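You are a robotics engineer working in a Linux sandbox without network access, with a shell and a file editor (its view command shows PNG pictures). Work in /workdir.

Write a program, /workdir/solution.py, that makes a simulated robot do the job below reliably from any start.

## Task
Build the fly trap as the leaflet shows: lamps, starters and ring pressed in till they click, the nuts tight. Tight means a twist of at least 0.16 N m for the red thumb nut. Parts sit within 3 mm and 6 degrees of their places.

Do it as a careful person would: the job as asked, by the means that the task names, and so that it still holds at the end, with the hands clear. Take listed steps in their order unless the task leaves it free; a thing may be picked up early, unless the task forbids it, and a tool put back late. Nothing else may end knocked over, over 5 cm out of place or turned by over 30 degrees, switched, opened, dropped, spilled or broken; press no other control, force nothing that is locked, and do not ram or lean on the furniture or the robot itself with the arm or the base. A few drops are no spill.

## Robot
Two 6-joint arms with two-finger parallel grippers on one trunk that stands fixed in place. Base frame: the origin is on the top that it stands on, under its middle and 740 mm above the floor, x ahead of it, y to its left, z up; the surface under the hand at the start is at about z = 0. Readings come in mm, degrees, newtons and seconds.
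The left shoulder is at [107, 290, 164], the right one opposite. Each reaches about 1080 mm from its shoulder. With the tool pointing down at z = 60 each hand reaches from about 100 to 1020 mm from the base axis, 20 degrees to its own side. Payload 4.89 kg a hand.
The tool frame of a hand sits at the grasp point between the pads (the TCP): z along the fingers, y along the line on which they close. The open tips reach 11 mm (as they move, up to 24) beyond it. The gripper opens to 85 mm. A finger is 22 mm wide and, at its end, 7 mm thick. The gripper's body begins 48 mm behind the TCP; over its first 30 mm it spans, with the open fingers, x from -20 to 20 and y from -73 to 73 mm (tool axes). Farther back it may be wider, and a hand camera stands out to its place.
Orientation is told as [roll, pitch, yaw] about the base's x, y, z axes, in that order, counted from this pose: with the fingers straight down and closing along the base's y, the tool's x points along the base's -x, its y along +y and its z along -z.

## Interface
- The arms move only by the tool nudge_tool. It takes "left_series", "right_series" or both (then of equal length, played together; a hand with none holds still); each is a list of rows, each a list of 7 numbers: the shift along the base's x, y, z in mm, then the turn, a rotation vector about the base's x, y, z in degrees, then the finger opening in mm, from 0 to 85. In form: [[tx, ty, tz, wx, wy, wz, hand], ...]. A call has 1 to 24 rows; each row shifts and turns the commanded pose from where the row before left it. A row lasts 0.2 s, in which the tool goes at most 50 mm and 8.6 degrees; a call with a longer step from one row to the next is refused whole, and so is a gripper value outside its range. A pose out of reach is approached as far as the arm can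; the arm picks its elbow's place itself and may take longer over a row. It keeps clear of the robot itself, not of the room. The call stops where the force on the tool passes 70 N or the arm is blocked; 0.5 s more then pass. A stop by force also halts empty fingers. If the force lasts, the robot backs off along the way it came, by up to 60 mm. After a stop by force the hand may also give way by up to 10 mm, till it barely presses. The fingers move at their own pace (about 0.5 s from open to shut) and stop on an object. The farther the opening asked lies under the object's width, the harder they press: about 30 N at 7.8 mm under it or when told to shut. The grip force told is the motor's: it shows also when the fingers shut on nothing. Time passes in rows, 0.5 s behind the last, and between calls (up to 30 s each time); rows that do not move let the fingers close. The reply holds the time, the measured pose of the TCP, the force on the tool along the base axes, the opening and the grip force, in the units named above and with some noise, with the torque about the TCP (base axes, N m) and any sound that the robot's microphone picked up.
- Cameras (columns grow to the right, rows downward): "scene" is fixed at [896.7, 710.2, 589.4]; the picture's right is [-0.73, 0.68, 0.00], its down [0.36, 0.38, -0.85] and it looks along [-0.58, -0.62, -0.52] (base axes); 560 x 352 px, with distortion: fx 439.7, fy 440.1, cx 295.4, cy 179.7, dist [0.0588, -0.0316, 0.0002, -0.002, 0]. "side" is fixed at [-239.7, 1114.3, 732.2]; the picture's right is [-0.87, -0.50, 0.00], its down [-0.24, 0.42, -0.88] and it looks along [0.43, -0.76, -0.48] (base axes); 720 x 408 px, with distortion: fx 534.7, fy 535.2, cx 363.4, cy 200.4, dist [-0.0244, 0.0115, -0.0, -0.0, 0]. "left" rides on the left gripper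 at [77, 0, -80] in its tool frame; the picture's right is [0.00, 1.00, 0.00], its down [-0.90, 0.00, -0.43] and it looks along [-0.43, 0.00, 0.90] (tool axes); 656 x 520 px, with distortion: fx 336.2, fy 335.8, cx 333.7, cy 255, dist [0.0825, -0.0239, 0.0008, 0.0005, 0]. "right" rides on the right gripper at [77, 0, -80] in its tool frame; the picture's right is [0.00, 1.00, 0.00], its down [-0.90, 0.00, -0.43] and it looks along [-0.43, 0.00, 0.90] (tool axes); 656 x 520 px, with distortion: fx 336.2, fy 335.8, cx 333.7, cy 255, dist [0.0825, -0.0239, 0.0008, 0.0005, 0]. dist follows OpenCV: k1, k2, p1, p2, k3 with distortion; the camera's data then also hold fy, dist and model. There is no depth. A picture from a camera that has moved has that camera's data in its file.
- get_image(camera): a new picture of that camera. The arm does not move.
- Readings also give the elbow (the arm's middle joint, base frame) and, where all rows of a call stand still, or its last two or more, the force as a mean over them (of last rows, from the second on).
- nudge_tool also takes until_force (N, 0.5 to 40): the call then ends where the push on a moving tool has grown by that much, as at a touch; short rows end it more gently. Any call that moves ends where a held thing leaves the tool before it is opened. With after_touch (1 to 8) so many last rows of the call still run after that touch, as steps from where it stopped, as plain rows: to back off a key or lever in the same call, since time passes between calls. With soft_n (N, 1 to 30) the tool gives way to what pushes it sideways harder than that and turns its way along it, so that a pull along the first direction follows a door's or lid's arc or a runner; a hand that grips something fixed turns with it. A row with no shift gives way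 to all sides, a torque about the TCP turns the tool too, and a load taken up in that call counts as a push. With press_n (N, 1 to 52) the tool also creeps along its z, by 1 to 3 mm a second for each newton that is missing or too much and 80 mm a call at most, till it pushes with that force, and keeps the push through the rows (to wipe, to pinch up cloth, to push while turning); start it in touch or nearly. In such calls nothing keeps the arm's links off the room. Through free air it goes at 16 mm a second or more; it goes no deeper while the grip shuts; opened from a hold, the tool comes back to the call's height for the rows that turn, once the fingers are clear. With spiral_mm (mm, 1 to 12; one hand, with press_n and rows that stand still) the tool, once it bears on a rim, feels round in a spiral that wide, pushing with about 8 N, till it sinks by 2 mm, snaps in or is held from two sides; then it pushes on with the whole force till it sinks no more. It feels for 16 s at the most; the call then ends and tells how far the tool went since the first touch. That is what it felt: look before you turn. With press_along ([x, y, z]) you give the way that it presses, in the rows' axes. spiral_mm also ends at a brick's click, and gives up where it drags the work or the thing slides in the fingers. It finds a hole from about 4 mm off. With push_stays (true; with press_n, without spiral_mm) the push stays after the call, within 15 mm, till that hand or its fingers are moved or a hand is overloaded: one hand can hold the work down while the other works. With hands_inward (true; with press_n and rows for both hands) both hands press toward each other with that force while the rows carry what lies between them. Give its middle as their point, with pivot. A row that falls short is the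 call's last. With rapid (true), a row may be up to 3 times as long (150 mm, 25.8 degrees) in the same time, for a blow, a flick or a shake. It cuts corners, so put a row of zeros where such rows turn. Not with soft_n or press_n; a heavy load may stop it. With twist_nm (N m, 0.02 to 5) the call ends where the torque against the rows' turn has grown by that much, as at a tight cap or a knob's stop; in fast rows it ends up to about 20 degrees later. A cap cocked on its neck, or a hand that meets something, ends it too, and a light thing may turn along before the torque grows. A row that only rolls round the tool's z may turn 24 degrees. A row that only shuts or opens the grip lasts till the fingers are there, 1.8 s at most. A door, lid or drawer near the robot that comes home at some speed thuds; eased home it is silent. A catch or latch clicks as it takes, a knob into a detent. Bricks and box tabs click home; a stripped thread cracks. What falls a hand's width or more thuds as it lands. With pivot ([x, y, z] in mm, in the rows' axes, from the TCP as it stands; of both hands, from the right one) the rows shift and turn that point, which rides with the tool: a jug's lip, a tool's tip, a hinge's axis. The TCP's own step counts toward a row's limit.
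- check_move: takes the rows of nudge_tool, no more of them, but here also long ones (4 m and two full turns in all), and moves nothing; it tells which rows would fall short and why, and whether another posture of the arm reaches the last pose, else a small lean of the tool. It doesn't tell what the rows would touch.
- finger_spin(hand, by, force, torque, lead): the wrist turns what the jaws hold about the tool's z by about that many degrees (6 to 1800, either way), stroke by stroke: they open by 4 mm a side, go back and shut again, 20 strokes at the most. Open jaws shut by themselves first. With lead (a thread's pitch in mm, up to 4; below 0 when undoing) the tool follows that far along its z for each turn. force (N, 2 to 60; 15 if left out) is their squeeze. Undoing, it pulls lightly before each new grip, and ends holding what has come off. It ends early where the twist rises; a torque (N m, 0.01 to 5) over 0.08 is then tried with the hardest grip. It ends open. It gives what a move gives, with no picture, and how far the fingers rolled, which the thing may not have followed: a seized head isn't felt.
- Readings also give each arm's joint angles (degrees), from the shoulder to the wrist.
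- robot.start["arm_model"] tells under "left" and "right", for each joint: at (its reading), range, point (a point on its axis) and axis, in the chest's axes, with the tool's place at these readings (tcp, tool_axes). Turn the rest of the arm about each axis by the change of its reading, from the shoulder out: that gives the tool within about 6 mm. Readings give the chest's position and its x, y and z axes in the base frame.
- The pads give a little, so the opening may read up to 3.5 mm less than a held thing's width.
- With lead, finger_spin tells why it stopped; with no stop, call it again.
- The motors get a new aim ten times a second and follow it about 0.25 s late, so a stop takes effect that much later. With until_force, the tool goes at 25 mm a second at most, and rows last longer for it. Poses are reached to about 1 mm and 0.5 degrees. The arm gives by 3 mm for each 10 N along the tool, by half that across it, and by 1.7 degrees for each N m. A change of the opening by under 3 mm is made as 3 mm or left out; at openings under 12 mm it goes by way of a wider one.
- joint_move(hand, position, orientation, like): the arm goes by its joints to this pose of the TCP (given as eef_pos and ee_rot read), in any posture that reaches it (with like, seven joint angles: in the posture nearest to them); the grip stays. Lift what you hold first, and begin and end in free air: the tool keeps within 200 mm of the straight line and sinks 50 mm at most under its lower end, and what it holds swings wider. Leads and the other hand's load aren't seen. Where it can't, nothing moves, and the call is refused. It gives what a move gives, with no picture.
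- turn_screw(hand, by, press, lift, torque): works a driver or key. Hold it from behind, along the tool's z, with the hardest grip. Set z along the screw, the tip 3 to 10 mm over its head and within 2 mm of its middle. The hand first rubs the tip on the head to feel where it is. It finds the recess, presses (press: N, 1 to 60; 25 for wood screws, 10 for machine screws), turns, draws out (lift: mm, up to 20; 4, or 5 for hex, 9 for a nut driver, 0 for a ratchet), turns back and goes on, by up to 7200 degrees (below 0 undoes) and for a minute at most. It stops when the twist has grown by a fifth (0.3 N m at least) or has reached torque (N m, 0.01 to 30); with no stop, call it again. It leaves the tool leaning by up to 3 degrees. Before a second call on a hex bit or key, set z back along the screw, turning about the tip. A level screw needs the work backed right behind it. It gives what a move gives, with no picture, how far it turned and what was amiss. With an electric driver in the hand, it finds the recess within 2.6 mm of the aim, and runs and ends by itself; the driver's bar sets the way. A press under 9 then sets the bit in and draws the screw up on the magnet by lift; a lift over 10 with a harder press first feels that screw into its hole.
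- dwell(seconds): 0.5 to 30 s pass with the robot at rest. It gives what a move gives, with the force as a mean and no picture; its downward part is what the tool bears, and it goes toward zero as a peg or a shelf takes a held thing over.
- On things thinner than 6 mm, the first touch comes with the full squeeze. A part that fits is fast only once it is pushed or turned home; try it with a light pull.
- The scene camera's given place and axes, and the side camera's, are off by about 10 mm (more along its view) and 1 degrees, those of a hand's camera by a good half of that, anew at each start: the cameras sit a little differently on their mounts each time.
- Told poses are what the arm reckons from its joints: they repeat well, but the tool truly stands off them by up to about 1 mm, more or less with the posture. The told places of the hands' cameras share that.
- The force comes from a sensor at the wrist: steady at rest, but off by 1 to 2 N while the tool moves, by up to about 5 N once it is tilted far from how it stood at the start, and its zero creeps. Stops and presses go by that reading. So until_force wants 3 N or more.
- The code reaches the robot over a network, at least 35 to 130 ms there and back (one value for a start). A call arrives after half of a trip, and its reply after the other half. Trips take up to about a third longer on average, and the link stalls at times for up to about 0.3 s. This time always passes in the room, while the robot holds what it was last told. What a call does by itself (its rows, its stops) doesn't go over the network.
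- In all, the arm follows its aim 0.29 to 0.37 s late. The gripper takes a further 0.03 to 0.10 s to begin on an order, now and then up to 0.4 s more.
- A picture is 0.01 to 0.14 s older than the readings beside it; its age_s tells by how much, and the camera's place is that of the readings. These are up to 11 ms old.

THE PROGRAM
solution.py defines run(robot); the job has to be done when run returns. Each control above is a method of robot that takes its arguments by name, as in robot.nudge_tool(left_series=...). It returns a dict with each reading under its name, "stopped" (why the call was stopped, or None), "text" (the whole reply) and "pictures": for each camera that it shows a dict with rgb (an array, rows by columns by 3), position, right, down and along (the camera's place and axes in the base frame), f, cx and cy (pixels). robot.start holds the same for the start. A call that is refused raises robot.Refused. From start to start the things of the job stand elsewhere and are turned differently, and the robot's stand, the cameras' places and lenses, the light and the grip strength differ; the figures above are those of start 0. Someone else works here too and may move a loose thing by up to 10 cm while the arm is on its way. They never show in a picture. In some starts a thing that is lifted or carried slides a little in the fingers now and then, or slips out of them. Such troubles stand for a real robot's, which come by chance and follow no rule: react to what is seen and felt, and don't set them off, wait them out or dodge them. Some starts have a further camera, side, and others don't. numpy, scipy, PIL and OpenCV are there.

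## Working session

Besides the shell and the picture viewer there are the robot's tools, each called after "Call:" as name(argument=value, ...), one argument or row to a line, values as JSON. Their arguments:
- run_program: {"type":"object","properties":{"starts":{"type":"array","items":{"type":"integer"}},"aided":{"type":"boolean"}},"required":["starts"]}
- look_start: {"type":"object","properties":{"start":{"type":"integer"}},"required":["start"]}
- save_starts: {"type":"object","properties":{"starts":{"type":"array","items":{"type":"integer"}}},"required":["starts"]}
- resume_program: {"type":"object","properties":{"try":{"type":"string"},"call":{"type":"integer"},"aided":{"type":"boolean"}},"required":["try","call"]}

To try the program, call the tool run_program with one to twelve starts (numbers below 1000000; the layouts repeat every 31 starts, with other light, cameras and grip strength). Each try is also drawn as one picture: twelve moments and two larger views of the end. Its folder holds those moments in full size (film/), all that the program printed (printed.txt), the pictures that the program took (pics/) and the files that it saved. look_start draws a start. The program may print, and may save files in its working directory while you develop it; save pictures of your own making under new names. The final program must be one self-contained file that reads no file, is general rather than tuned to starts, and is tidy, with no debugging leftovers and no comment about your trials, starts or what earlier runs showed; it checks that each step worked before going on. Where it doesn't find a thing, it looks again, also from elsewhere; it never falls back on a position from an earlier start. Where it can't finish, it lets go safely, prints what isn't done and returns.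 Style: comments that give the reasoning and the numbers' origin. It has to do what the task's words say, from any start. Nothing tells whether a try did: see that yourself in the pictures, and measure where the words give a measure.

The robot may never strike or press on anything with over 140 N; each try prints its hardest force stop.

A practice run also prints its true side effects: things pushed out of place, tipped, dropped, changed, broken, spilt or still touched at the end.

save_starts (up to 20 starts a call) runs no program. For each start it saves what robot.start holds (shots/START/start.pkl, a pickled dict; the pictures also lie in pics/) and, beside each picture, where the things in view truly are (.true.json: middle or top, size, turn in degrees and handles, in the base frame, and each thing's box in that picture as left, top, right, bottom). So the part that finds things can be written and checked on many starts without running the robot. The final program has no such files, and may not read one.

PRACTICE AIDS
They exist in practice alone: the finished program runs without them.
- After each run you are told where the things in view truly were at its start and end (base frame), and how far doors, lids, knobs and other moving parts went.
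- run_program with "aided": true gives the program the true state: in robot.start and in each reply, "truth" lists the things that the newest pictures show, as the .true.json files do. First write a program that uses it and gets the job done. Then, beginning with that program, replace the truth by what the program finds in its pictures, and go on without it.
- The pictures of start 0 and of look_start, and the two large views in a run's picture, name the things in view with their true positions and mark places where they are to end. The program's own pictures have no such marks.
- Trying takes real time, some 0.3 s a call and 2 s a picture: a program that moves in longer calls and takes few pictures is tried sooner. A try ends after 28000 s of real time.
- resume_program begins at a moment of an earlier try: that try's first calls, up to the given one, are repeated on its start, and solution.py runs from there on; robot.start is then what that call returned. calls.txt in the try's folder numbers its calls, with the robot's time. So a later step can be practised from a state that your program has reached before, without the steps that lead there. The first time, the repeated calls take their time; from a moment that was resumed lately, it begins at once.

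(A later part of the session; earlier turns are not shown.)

Call:
resume_program(
  try="018_start0",
  call=700,
  aided=true,
)

```text
start 0: the program ran to its end; ended at 1139 s after 0 calls; force stops 0; side effects: none; picture: runs/019_start0/film.png
truly, at the start (base frame, mm): wide grille middle [483.0, 280.0, 59.0], turned -90.0 degrees; narrow grille middle [411.0, 341.0, 59.0], turned -90.0 degrees; wide grille middle [519.0, 280.0, 59.0], turned -90.0 degrees; narrow grille middle [411.0, 219.0, 59.0], turned -90.0 degrees; yellow trap card middle [447.0, 280.0, 59.0], turned -90.0 degrees; grooved post middle [347.0, 362.0, 72.0], turned -96.0 degrees; grooved post middle [343.0, 327.0, 72.0], turned -96.0 degrees; grooved post middle [340.0, 291.0, 72.0], turned -96.0 degrees; grooved post middle [336.0, 255.0, 72.0], turned -96.0 degrees; fly trap roof middle [438.0, -331.0, 12.0], turned -97.0 degrees; orange catch tray middle [183.0, -118.0, 10.0], turned -110.0 degrees; blue lamp middle [382.0, 473.0, 8.0], turned 118.0 degrees; lamp starter middle [241.0, 363.0, 11.0], turned -93.0 degrees; blue lamp middle [607.0, 285.0, 8.0], turned -172.0 degrees; lamp starter middle [535.0, 24.0, 11.0], turned 163.0 degrees; red thumb nut middle [229.0, -443.0, 8.0], turned -57.0 degrees
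truly, at the end (base frame, mm): wide grille middle [428.0, 0.0, 98.0], turned -90.0 degrees; narrow grille middle [375.0, 93.0, 98.0], turned 0.0 degrees; wide grille middle [323.0, -1.0, 98.0], turned -90.0 degrees; narrow grille middle [375.0, -92.0, 98.0], turned -180.0 degrees; yellow trap card middle [403.0, -1.0, 86.0], turned -90.0 degrees; grooved post middle [322.0, -93.0, 97.0], turned 91.0 degrees; grooved post middle [322.0, 93.0, 97.0], turned -89.0 degrees; grooved post middle [428.0, -93.0, 97.0], turned 179.0 degrees; grooved post middle [429.0, 92.0, 97.0], turned -180.0 degrees; fly trap roof middle [376.0, 0.0, 165.0], turned 90.0 degrees; orange catch tray middle [331.0, 0.0, 16.0], turned -90.0 degrees; blue lamp middle [367.0, 27.0, 86.0], turned -90.0 degrees; lamp starter middle [367.0, 66.0, 55.0], turned -178.0 degrees; blue lamp middle [367.0, -27.0, 86.0], turned -90.0 degrees; lamp starter middle [367.0, -66.0, 55.0], turned -180.0 degrees; red thumb nut middle [229.0, -443.0, 8.0], turned -57.0 degrees
```

```bash
cd /workdir && grep -v "STATE held\|  > " runs/019_start0/log.txt | cut -c1-420 | tail -70
```

```text
[700 1139s c1] Traceback (most recent call last):
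  File "solution.py", line 1905, in run
    try: fn(robot)
         ~~^^^^^^^
  File "solution.py", line 1941, in run
    arm=fetch(shop,nut,seat)
  File "solution.py", line 1811, in fetch
    return pick(shop, thing, lambda part: holds_from_above(part.kind), goes_in)
  File "solution.py", line 1923, in wrapper
    r=fn(*a,**k)
  File "solution.py", line 1462, in pick
    shop.travel(arm, backed(tool, STAND_OFF), then=[tool])
    ~~~~~~~~~~~^^^^^^^^^^^^^^^^^^^^^^^^^^^^^^^^^^^^^^^^^^^
  File "solution.py", line 989, in travel
    raise NoWay(f"no way for the {arm.name} arm")
<run_path>.NoWay: no way for the left arm
```

```bash
cd /workdir && ls -la && ls -la src dev && wc -l src/*.py
```

```text
total 136
drwxr-xr-x  9 agent agent  4096 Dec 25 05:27 .
drwxr-xr-x 22 root  root   4096 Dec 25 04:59 ..
drwxr-xr-x  2 agent agent  4096 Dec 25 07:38 dev
drwxr-xr-x  2 agent agent  4096 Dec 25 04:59 pics
drwxr-xr-x 39 agent agent  4096 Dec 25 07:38 runs
drwxr-xr-x 18 agent agent  4096 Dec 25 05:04 shots
-rw-r--r--  1 agent agent 97033 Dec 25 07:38 solution.py
drwxr-xr-x  2 agent agent  4096 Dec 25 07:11 src
drwxr-xr-x  3 agent agent  4096 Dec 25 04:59 start0
drwxr-xr-x  2 agent agent  4096 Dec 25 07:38 tmp
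dev:
total 128
drwxr-xr-x 2 agent agent 4096 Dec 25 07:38 .
drwxr-xr-x 9 agent agent 4096 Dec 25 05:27 ..
-rw-r--r-- 1 agent agent   52 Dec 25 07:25 args.py
-rw-r--r-- 1 agent agent 2273 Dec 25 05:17 ba0.py
-rw-r--r-- 1 agent agent  526 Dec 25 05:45 build.py
-rw-r--r-- 1 agent agent 4772 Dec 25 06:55 dv.py
-rw-r--r-- 1 agent agent 1114 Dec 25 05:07 geo.py
-rw-r--r-- 1 agent agent 6267 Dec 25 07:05 hook.py
-rw-r--r-- 1 agent agent 1691 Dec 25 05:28 lib0.py
-rw-r--r-- 1 agent agent 3194 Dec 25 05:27 m1.py
-rw-r--r-- 1 agent agent  861 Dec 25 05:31 m2.py
-rw-r--r-- 1 agent agent  974 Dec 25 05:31 m3.py
-rw-r--r-- 1 agent agent 2035 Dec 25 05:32 m4.py
-rw-r--r-- 1 agent agent 5146 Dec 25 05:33 m5.py
-rw-r--r-- 1 agent agent 1820 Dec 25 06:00 m6.py
-rw-r--r-- 1 agent agent  538 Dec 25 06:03 m7.py
-rw-r--r-- 1 agent agent 1136 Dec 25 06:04 m8.py
-rw-r--r-- 1 agent agent  423 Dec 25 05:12 mont.py
-rw-r--r-- 1 agent agent 1009 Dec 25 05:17 ortho.py
-rw-r--r-- 1 agent agent  525 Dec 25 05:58 t_find.py
-rw-r--r-- 1 agent agent  504 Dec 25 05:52 t_find0.py
-rw-r--r-- 1 agent agent  713 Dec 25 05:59 t_find2.py
-rw-r--r-- 1 agent agent 1099 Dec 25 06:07 x1.py
-rw-r--r-- 1 agent agent  852 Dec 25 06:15 x2.py
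-rw-r--r-- 1 agent agent 2324 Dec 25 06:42 x3.py
-rw-r--r-- 1 agent agent 2641 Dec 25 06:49 x4.py
-rw-r--r-- 1 agent agent  472 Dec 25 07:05 x5.py
-rw-r--r-- 1 agent agent 1095 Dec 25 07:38 x6.py
-rw-r--r-- 1 agent agent  419 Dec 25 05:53 x_survey.py

src:
total 116
drwxr-xr-x 2 agent agent  4096 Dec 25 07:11 .
drwxr-xr-x 9 agent agent  4096 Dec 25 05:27 ..
-rw-r--r-- 1 agent agent  5037 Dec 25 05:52 a_geometry.py
-rw-r--r-- 1 agent agent 14643 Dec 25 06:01 b_edges.py
-rw-r--r-- 1 agent agent  6658 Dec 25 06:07 c_shapes.py
-rw-r--r-- 1 agent agent  6484 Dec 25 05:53 d_body.py
-rw-r--r-- 1 agent agent  6878 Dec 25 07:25 e_arms.py
-rw-r--r-- 1 agent agent  8667 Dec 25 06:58 f_paths.py
-rw-r--r-- 1 agent agent  8577 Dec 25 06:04 g_finding.py
-rw-r--r-- 1 agent agent  7731 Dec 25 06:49 h_survey.py
-rw-r--r-- 1 agent agent  3995 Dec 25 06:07 i_holds.py
-rw-r--r-- 1 agent agent  7737 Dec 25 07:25 j_picking.py
-rw-r--r-- 1 agent agent  4006 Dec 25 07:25 k_watching.py
-rw-r--r-- 1 agent agent  9230 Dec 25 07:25 l_seating.py
  136 src/a_geometry.py
  286 src/b_edges.py
  130 src/c_shapes.py
  115 src/d_body.py
  144 src/e_arms.py
  172 src/f_paths.py
  157 src/g_finding.py
  153 src/h_survey.py
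   78 src/i_holds.py
  159 src/j_picking.py
   76 src/k_watching.py
  184 src/l_seating.py
 1790 total
```

```bash
cd /workdir && cat src/a_geometry.py src/b_edges.py
```

```text
import itertools
import math

import cv2
import numpy as np
from scipy.ndimage import maximum_filter
from scipy.optimize import least_squares
from scipy.spatial.transform import Rotation

# ----------------------------------------------------------------------------
# Poses (4 x 4 matrices, mm and degrees) and boxes
# ----------------------------------------------------------------------------
X, Y, Z = np.eye(3)
inv = np.linalg.inv
norm = np.linalg.norm


def frame(position=(0, 0, 0), axes=None):
    pose = np.eye(4)
    pose[:3, 3] = position
    if axes is not None:
        pose[:3, :3] = axes
    return pose


def shift(x=0.0, y=0.0, z=0.0):
    return frame((x, y, z))


def turn(x=0.0, y=0.0, z=0.0):
    """Pose turned by this rotation vector."""
    return frame(axes=cv2.Rodrigues(np.radians([x, y, z], dtype=float))[0])


def displaced(values):
    """Pose from three shifts and a rotation vector."""
    return shift(*values[:3]) @ turn(*values[3:6])


def apply(pose, points):
    return np.asarray(points, float) @ pose[:3, :3].T + pose[:3, 3]


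def unit(vectors):
    return vectors / np.maximum(norm(vectors, axis=-1, keepdims=True), 1e-9)


def rotation_between(start, end):
    """Rotation vector, in the outer frame, that turns one pose into another."""
    return Rotation.from_matrix(end[:3, :3] @ start[:3, :3].T).as_rotvec(degrees=True)


def heading(vector):
    return math.degrees(math.atan2(vector[1], vector[0]))


def angle_between(a, b):
    return math.degrees(math.acos(np.clip(unit(a) @ unit(b), -1, 1)))


def wrap(angle, period=360.0):
    return (angle + period / 2) % period - period / 2


CORNERS = np.array(list(itertools.product((-1, 1), repeat=3)), float)


class Boxes:
    """Oriented boxes, for both collision and line-of-sight tests."""

    def __init__(self, middles=(), halves=(), axes=None):
        self.middles = np.reshape(middles, (-1, 3)).astype(float)
        self.halves = np.reshape(halves, (-1, 3)).astype(float)
        self.axes = np.tile(np.eye(3), (len(self), 1, 1)) if axes is None else axes

    @staticmethod
    def spanning(*spans):
        """From (x0, x1, y0, y1, z0, z1) rows."""
        spans = np.reshape(spans, (-1, 3, 2)).astype(float)
        return Boxes(spans.mean(2), abs(spans[..., 1] - spans[..., 0]) / 2)

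    def __len__(self):
        return len(self.middles)

    def __add__(self, other):
        return Boxes(np.vstack([self.middles, other.middles]), np.vstack([self.halves, other.halves]),
                     np.vstack([self.axes, other.axes]))

    def __getitem__(self, which):
        return Boxes(self.middles[which], self.halves[which], self.axes[which].reshape(-1, 3, 3))

    def at(self, pose):
        return Boxes(apply(pose, self.middles), self.halves, pose[:3, :3] @ self.axes)

    def grown(self, margin):
        return Boxes(self.middles, np.maximum(self.halves + margin, 0.05), self.axes)

    def corners(self):
        local = CORNERS[None] * self.halves[:, None]
        return (local @ self.axes.transpose(0, 2, 1) + self.middles[:, None]).reshape(-1, 3)

    def local(self, points):
        return (points[None] - self.middles[:, None]) @ self.axes

    def hide(self, eye, points, beyond=1.0):
        """[box, point]: the box cuts the line of sight (slab test), up to `beyond` times its length."""
        start = self.local(eye[None])
        way = self.local(points) - start
        way = np.where(abs(way) < 1e-9, 1e-9, way)
        one, two = (-self.halves[:, None] - start) / way, (self.halves[:, None] - start) / way
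        enter, leave = np.minimum(one, two).max(2), np.maximum(one, two).min(2)
        return (enter < leave) & (enter < beyond) & (leave > 0)

    def gap_to_balls(self, balls):
        """Least distance to balls given as (x, y, z, radius) rows."""
        if not len(self) or not len(balls):
            return math.inf
        outside = abs(self.local(balls[:, :3])) - self.halves[:, None]
        return (norm(np.maximum(outside, 0), axis=2) + np.minimum(outside.max(2), 0) - balls[:, 3]).min()

    def gap(self, other, care=40.0):
        """Least gap to other boxes along the 15 separating axes; at most `care`."""
        if not len(self) or not len(other):
            return care
        i, j = np.nonzero(norm(np.maximum(abs(other.local(self.middles)) - other.halves[:, None], 0), axis=2).T
                          < norm(self.halves, axis=1)[:, None] + care)
        if not len(i):
            return care
        a, b = self.axes[i].transpose(0, 2, 1), other.axes[j].transpose(0, 2, 1)
        crossed = np.cross(a[:, :, None], b[:, None]).reshape(-1, 9, 3)
        crossed = np.where(norm(crossed, axis=2, keepdims=True) > 1e-3, unit(crossed), a[:, :1])
        tried = np.concatenate([a, b, crossed], axis=1)
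        apart = abs(tried @ (self.middles[i] - other.middles[j])[..., None])
        apart -= abs(tried @ self.axes[i]) @ self.halves[i][..., None]
        apart -= abs(tried @ other.axes[j]) @ other.halves[j][..., None]
        return min(care, apart.max(1).min())
# ----------------------------------------------------------------------------
# Shapes and their edges in a picture
# ----------------------------------------------------------------------------
# A tint weighs R, G, B (the table reads 1, 1, 1) so that the inside of an edge scores higher than the
# outside. A fourth entry of 1 accepts an edge of either sense, where the background can be anything.
DARK = (-0.33, -0.34, -0.33, 0)
BRIGHT = (0.33, 0.34, 0.33, 0)
GREY = (0.33, 0.34, 0.33, 1)
GREEN = (-1.0, 1.3, -0.3, 0)
RED = (0.7, -0.7, 0.0, 0)
ORANGE = (0.7, -0.2, -0.5, 0)
YELLOW = (-0.3, 0.8, -0.5, 0)
BLUE = (-0.8, -0.2, 1.0, 0)


def along_polygon(corners, step):
    """Points about `step` apart on a closed polygon, with the way that it runs there."""
    ways = np.roll(corners, -1, 0) - corners
    lengths = norm(ways, axis=1)
    ends = np.cumsum(lengths)
    count = max(8, int(ends[-1] / step))
    at = (np.arange(count) + 0.5) * ends[-1] / count
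    side = np.searchsorted(ends, at)
    tangents = unit(ways[side])
    return corners[side] + tangents * (at - ends[side] + lengths[side])[:, None], tangents


class Hull:
    """The outline of a convex piece. `own` lists the shape's boxes that the piece itself fills."""

    def __init__(self, points, tint, own=()):
        self.points, self.tint, self.own = np.asarray(points, float), tint, own

    def edges(self, eye, step):
        middle = self.points.mean(0)
        ahead = unit(middle - eye)
        right = unit(np.cross(ahead, np.eye(3)[abs(ahead).argmin()]))
        seen = (self.points - eye) @ np.array([right, np.cross(ahead, right), ahead]).T
        if seen[:, 2].min() < 5:
            return np.zeros((3, 0, 3))
        rim = cv2.convexHull((seen[:, :2] / seen[:, 2:] * 1000).astype(np.float32), returnPoints=False).ravel()
        points, tangents = along_polygon(self.points[rim], step)
        # Stretches that run almost along the line of sight shrink to a dot in the picture.
        normals = np.cross(tangents, unit(points - eye))
        keep = norm(normals, axis=1) > 0.35
        normals = unit(normals) * np.sign(((points - middle) * normals).sum(1))[:, None]
        return points[keep], tangents[keep], normals[keep]


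class Tube:
    """Both outlines of a round bar or ring, given points on its middle line."""

    def __init__(self, line, radius, tint, own=()):
        self.line, self.radius, self.tint, self.own = np.asarray(line, float), radius, tint, own

    def edges(self, eye, step):
        tangents = unit(np.gradient(self.line, axis=0))
        normals = np.cross(tangents, unit(self.line - eye))
        keep = norm(normals, axis=1) > 0.2
        keep[np.arange(len(keep)) % max(1, round(step / norm(self.line[1] - self.line[0]))) > 0] = False
        line, tangents, normals = self.line[keep], tangents[keep], unit(normals[keep])
        normals = np.vstack([normals, -normals])
        return np.vstack([line, line]) + normals * self.radius, np.vstack([tangents, tangents]), normals


class Mark:
    """A closed, flat outline on a face: a hole's rim or a print. It runs anticlockwise as seen from outside."""

    def __init__(self, corners, tint, own=()):
        self.corners, self.tint, self.own = np.asarray(corners, float), tint, own
        self.facing = unit(np.cross(self.corners, np.roll(self.corners, -1, 0)).sum(0))

    def edges(self, eye, step):
        points, tangents = along_polygon(self.corners, step)
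        keep = unit(eye - points) @ self.facing > 0.2
        return points[keep], tangents[keep], np.cross(tangents, self.facing)[keep]


def circle(radius, z, x=0.0, y=0.0, count=24):
    angles = np.arange(count) * 2 * math.pi / count
    return np.c_[x + radius * np.cos(angles), y + radius * np.sin(angles), np.full(count, z)]


def rectangle(half_x, half_y, z, x=0.0, y=0.0, radius=0.0):
    arcs = circle(radius, z, count=12)[[[0, 1, 2, 3], [3, 4, 5, 6], [6, 7, 8, 9], [9, 10, 11, 0]]]
    signs = np.array([[1, 1, 0], [-1, 1, 0], [-1, -1, 0], [1, -1, 0]])
    points = arcs + (signs * [half_x - radius, half_y - radius, 0] + [x, y, 0])[:, None]
    return points.reshape(-1, 3) if radius else points[:, 0]


def block(half_x, half_y, z0, z1, radius=0.0, x=0.0, y=0.0):
    """Corner points of a box whose edges are rounded by `radius`."""
    levels = [(z0, 1.0), (z0 + 0.3 * radius, 0.3), (z0 + radius, 0.0),
              (z1 - radius, 0.0), (z1 - 0.3 * radius, 0.3), (z1, 1.0)] if radius else [(z0, 0), (z1, 0)]
    return np.vstack([rectangle(half_x - k * radius, half_y - k * radius, z, x, y, radius * (1 - k))
                      for z, k in levels])


def lathe(*profile, x=0.0, y=0.0):
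    """Points of a round body from (radius, z) pairs."""
    return np.vstack([circle(radius, z, x, y) for radius, z in profile])


def upright(z0, z1, x=0.0, y=0.0):
    return np.linspace((x, y, z0), (x, y, z1), int(z1 - z0) + 1)


class Shape:
    """What a thing looks like (pieces) and the room that it takes (boxes)."""

    def __init__(self, pieces, boxes):
        self.pieces, self.boxes = pieces, boxes

    def edges(self, eye, step):
        """Points, tangents, outward normals and tints of the edges that the shape itself leaves in view."""
        found = []
        for piece in self.pieces:
            points, tangents, normals = piece.edges(eye, step)
            others = self.boxes[[k for k in range(len(self.boxes)) if k not in piece.own]]
            # An outline that has more of the shape right behind it doesn't show the tint's contrast.
            behind = 1.0 if isinstance(piece, Mark) else 9.0
            keep = ~others.hide(eye, points + 0.7 * normals, behind).any(0)
            found.append(np.c_[points, tangents, normals, np.tile(piece.tint, (len(points), 1))][keep])
        found = np.vstack(found)
        return found[:, :3], found[:, 3:6], found[:, 6:9], found[:, 9:]


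class Shot:
    """A hand camera's picture, with colours scaled so that the grey table reads about 1, 1, 1."""

    def __init__(self, picture, eye, tool, opening):
        self.eye, self.tool, self.opening = eye, tool, opening
        self.lens = np.array([[picture["f"], 0, picture["cx"]],
                              [0, picture.get("fy", picture["f"]), picture["cy"]], [0, 0, 1.0]])
        self.distortion = np.array(picture.get("dist", np.zeros(5)), float)
        rgb = picture["rgb"].astype(np.float32)
        some = rgb[::4, ::4].reshape(-1, 3)
        greyish = some[(some.min(1) > 0.62 * some.max(1)) & (some.min(1) > 40)]
        white = np.median(greyish, 0) if len(greyish) > 200 else np.full(3, 90.0)
        self.rgb = cv2.GaussianBlur(rgb / white.astype(np.float32), (0, 0), 0.6)
        self.height, self.width = rgb.shape[:2]

    def pixels(self, seen):
        """Pixels of points given in the camera's frame (OpenCV's lens model)."""
        depth = np.maximum(seen[..., 2], 1e-3)
        # Beyond a slope of 1.5 a point is far outside the picture, where the polynomial folds back.
        x, y = np.clip(seen[..., 0] / depth, -1.5, 1.5), np.clip(seen[..., 1] / depth, -1.5, 1.5)
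        k1, k2, p1, p2, k3 = self.distortion
        r2 = np.minimum(x * x + y * y, 2.0)
        radial = 1 + r2 * (k1 + r2 * (k2 + r2 * k3))
        u = x * radial + 2 * p1 * x * y + p2 * (r2 + 2 * x * x)
        v = y * radial + p1 * (r2 + 2 * y * y) + 2 * p2 * x * y
        return np.stack([u * self.lens[0, 0] + self.lens[0, 2], v * self.lens[1, 1] + self.lens[1, 2]], -1)

    def project(self, points):
        return self.pixels(apply(inv(self.eye), points))

    def rays(self, pixels):
        flat = cv2.undistortPoints(np.reshape(pixels, (-1, 1, 2)).astype(float), self.lens, self.distortion)
        return np.c_[flat.reshape(-1, 2), np.ones(len(flat))] @ self.eye[:3, :3].T

    def on_level(self, pixels, z):
        rays = self.rays(pixels)
        return self.eye[:3, 3] + rays * (z - self.eye[2, 3]) / np.minimum(rays[:, 2:], -1e-3)

    def inside(self, pixels, border):
        return ((pixels > border) & (pixels < np.array([self.width, self.height]) - 1 - border)).all(-1)

    def colours(self, pixels):
        pixels = pixels.astype(np.float32)
        return cv2.remap(self.rgb, pixels[..., 0], pixels[..., 1], cv2.INTER_CUBIC, borderMode=cv2.BORDER_REPLICATE)


class Trace:
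    """A shape's edge points in one shot, each with the edge strength found along its normal."""
    STEP = 0.5    # px between samples along a normal

    def __init__(self, shot, shape, place, blinds, values, reach):
        self.shot, self.place = shot, place
        seen_from = place(values)
        eye = inv(seen_from)[:3, 3]
        spacing = 3.0 * max(norm(shape.boxes.middles.mean(0) - eye), 80.0) / shot.lens[0, 0]
        points, tangents, normals, tints = shape.edges(eye, spacing)
        seen = apply(seen_from, points)
        pixels = shot.pixels(seen)
        keep = shot.inside(pixels, 4) & (seen[:, 2] > 20) & ~blinds.hide(np.zeros(3), seen).any(0)
        self.points, self.start, tints = points[keep], pixels[keep], tints[keep]
        along = unit(self.pixels(values, tangents[keep] * 0.1) - self.start)
        outward = self.pixels(values, normals[keep] * 0.1) - self.start
        self.normals = unit(outward - along * (outward * along).sum(1, keepdims=True))
        self.offsets = np.arange(-reach, reach + 0.01, self.STEP)
        self.strength = np.zeros((len(self.points), len(self.offsets)))
        if len(self.points):
            wider = np.arange(-reach - 1, reach + 1.01, self.STEP)
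            spots = self.start[:, None] + self.normals[:, None] * wider[:, None]
            colours = sum(shot.colours(spots + k * along[:, None]) for k in (-1, 0, 1)) / 3
            # In the shade the same edge has less contrast, so it counts up to twice.
            level = (colours * tints[:, None, :3]).sum(2) / np.clip(colours.max(2).max(1, keepdims=True), 0.5, 1)
            fall = level[:, :-4] + level[:, 1:-3] - level[:, 3:-1] - level[:, 4:]
            self.strength = np.where(tints[:, 3:] > 0, abs(fall), fall) / 2

    def pixels(self, values, offsets=0.0):
        return self.shot.pixels(apply(self.place(values), self.points + offsets))

    def moved(self, values):
        """How far each point has moved along its normal since the trace was taken."""
        return ((self.pixels(values) - self.start) * self.normals).sum(1)

    def edges(self, spread):
        """Offset of the likeliest edge for each point, to a fraction of a pixel, and a weight of 0 to 1."""
        s = self.strength
        peaks = np.zeros(s.shape, bool)
        peaks[:, 1:-1] = (s[:, 1:-1] >= s[:, :-2]) & (s[:, 1:-1] > s[:, 2:])
        merit = np.where(peaks, clearness(s) * np.exp(-0.5 * (self.offsets / spread) ** 2), 0)
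        best, rows = np.clip(merit.argmax(1), 1, s.shape[1] - 2), np.arange(len(s))
        before, top, after = s[rows, best - 1], s[rows, best], s[rows, best + 1]
        fraction = np.clip(0.5 * (before - after) / np.minimum(before - 2 * top + after, -1e-6), -0.5, 0.5)
        return self.offsets[best] + fraction * self.STEP, np.where(merit.max(1) > 0, clearness(top), 0)


def clearness(strength):
    """0 for grain (under 0.03 of the table's brightness), rising toward 1 for a plain edge."""
    above = np.maximum(strength - 0.03, 0)
    return above / (above + 0.08)


class Fit:
    """Moves shapes until their edges lie on those in the pictures.

    A job is (shot, shape, place, blinds): place(values) is the shape's pose in the camera's frame, and blinds
    are the boxes, in that frame, that may hide it. `sigma` says how far each value may stray from 0.
    `sweep` maps a few values to (range, step) for a first exhaustive search, which steps over false edges.
    """
    EDGE_NOISE = 1.0    # px; neighbouring points share their errors, so this is well above one point's scatter

    def __init__(self, jobs, sigma, sweep=None, start=None):
        self.jobs, self.sigma = jobs, np.array(sigma, float)
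        self.values = np.zeros(len(sigma)) if start is None else np.array(start, float)
        self.count, self.share, self.shares, self.doubt = 0, 0.0, [0.0] * len(jobs), self.sigma
        if sweep:
            self.search(sweep)
        for reach in (4.0, 3.0, 2.0, 2.0):
            self.refine(reach)

    def trace(self, reach):
        return [Trace(*job, self.values, reach) for job in self.jobs]

    def slopes(self, traces):
        here = np.concatenate([t.moved(self.values) for t in traces])
        nudged = [np.concatenate([t.moved(self.values + step) for t in traces])
                  for step in 0.01 * np.eye(len(self.values))]
        return here, (np.array(nudged) - here).T / 0.01

    def search(self, sweep):
        slopes = self.slopes(self.trace(1.0))[1][:, list(sweep)]
        if not len(slopes):
            return
        widest = norm(slopes * [span for span, _ in sweep.values()], axis=1)
        reach = float(min(40, math.ceil(np.percentile(widest, 90)) + 2))
        merit = clearness(np.vstack([t.strength for t in self.trace(reach)])).astype(np.float32)
        merit = cv2.GaussianBlur(merit, (7, 1), 1.2)
        grid = np.array(list(itertools.product(*[np.linspace(-span, span, 2 * round(span / step) + 1)
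                                                 for span, step in sweep.values()])))
        some = np.arange(0, len(merit), 1 + len(merit) // 300)
        columns = np.rint((grid @ slopes[some].T + reach) / Trace.STEP).astype(int)
        scores = merit[some, np.clip(columns, 0, merit.shape[1] - 1)].mean(1)
        scores -= 0.01 * ((grid / [span for span, _ in sweep.values()]) ** 2).sum(1)
        self.values[list(sweep)] += grid[scores.argmax()]

    def refine(self, reach):
        traces = self.trace(reach)
        found = [t.edges(reach / 1.5) for t in traces]
        targets, weights = (np.concatenate(column) for column in zip(*found))
        self.count = len(targets)
        if self.count < 5:
            return
        for _ in range(3):
            here, slopes = self.slopes(traces)
            trust = weights / (1 + ((targets - here) / (reach / 4)) ** 2) ** 2 / self.EDGE_NOISE ** 2
            stiffness = slopes.T @ (slopes * trust[:, None]) + np.diag(self.sigma ** -2.0)
            self.values += np.linalg.solve(stiffness, slopes.T @ (trust * (targets - here))
                                           - self.values / self.sigma ** 2)
        matched = [(abs(at - t.moved(self.values)) < 1.0) & (weight > 0.25) for t, (at, weight) in zip(traces, found)]
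        self.shares = [m.mean() if len(m) else 0.0 for m in matched]
        self.share = np.concatenate(matched).mean()
        self.doubt = np.sqrt(np.diag(inv(stiffness)))
```

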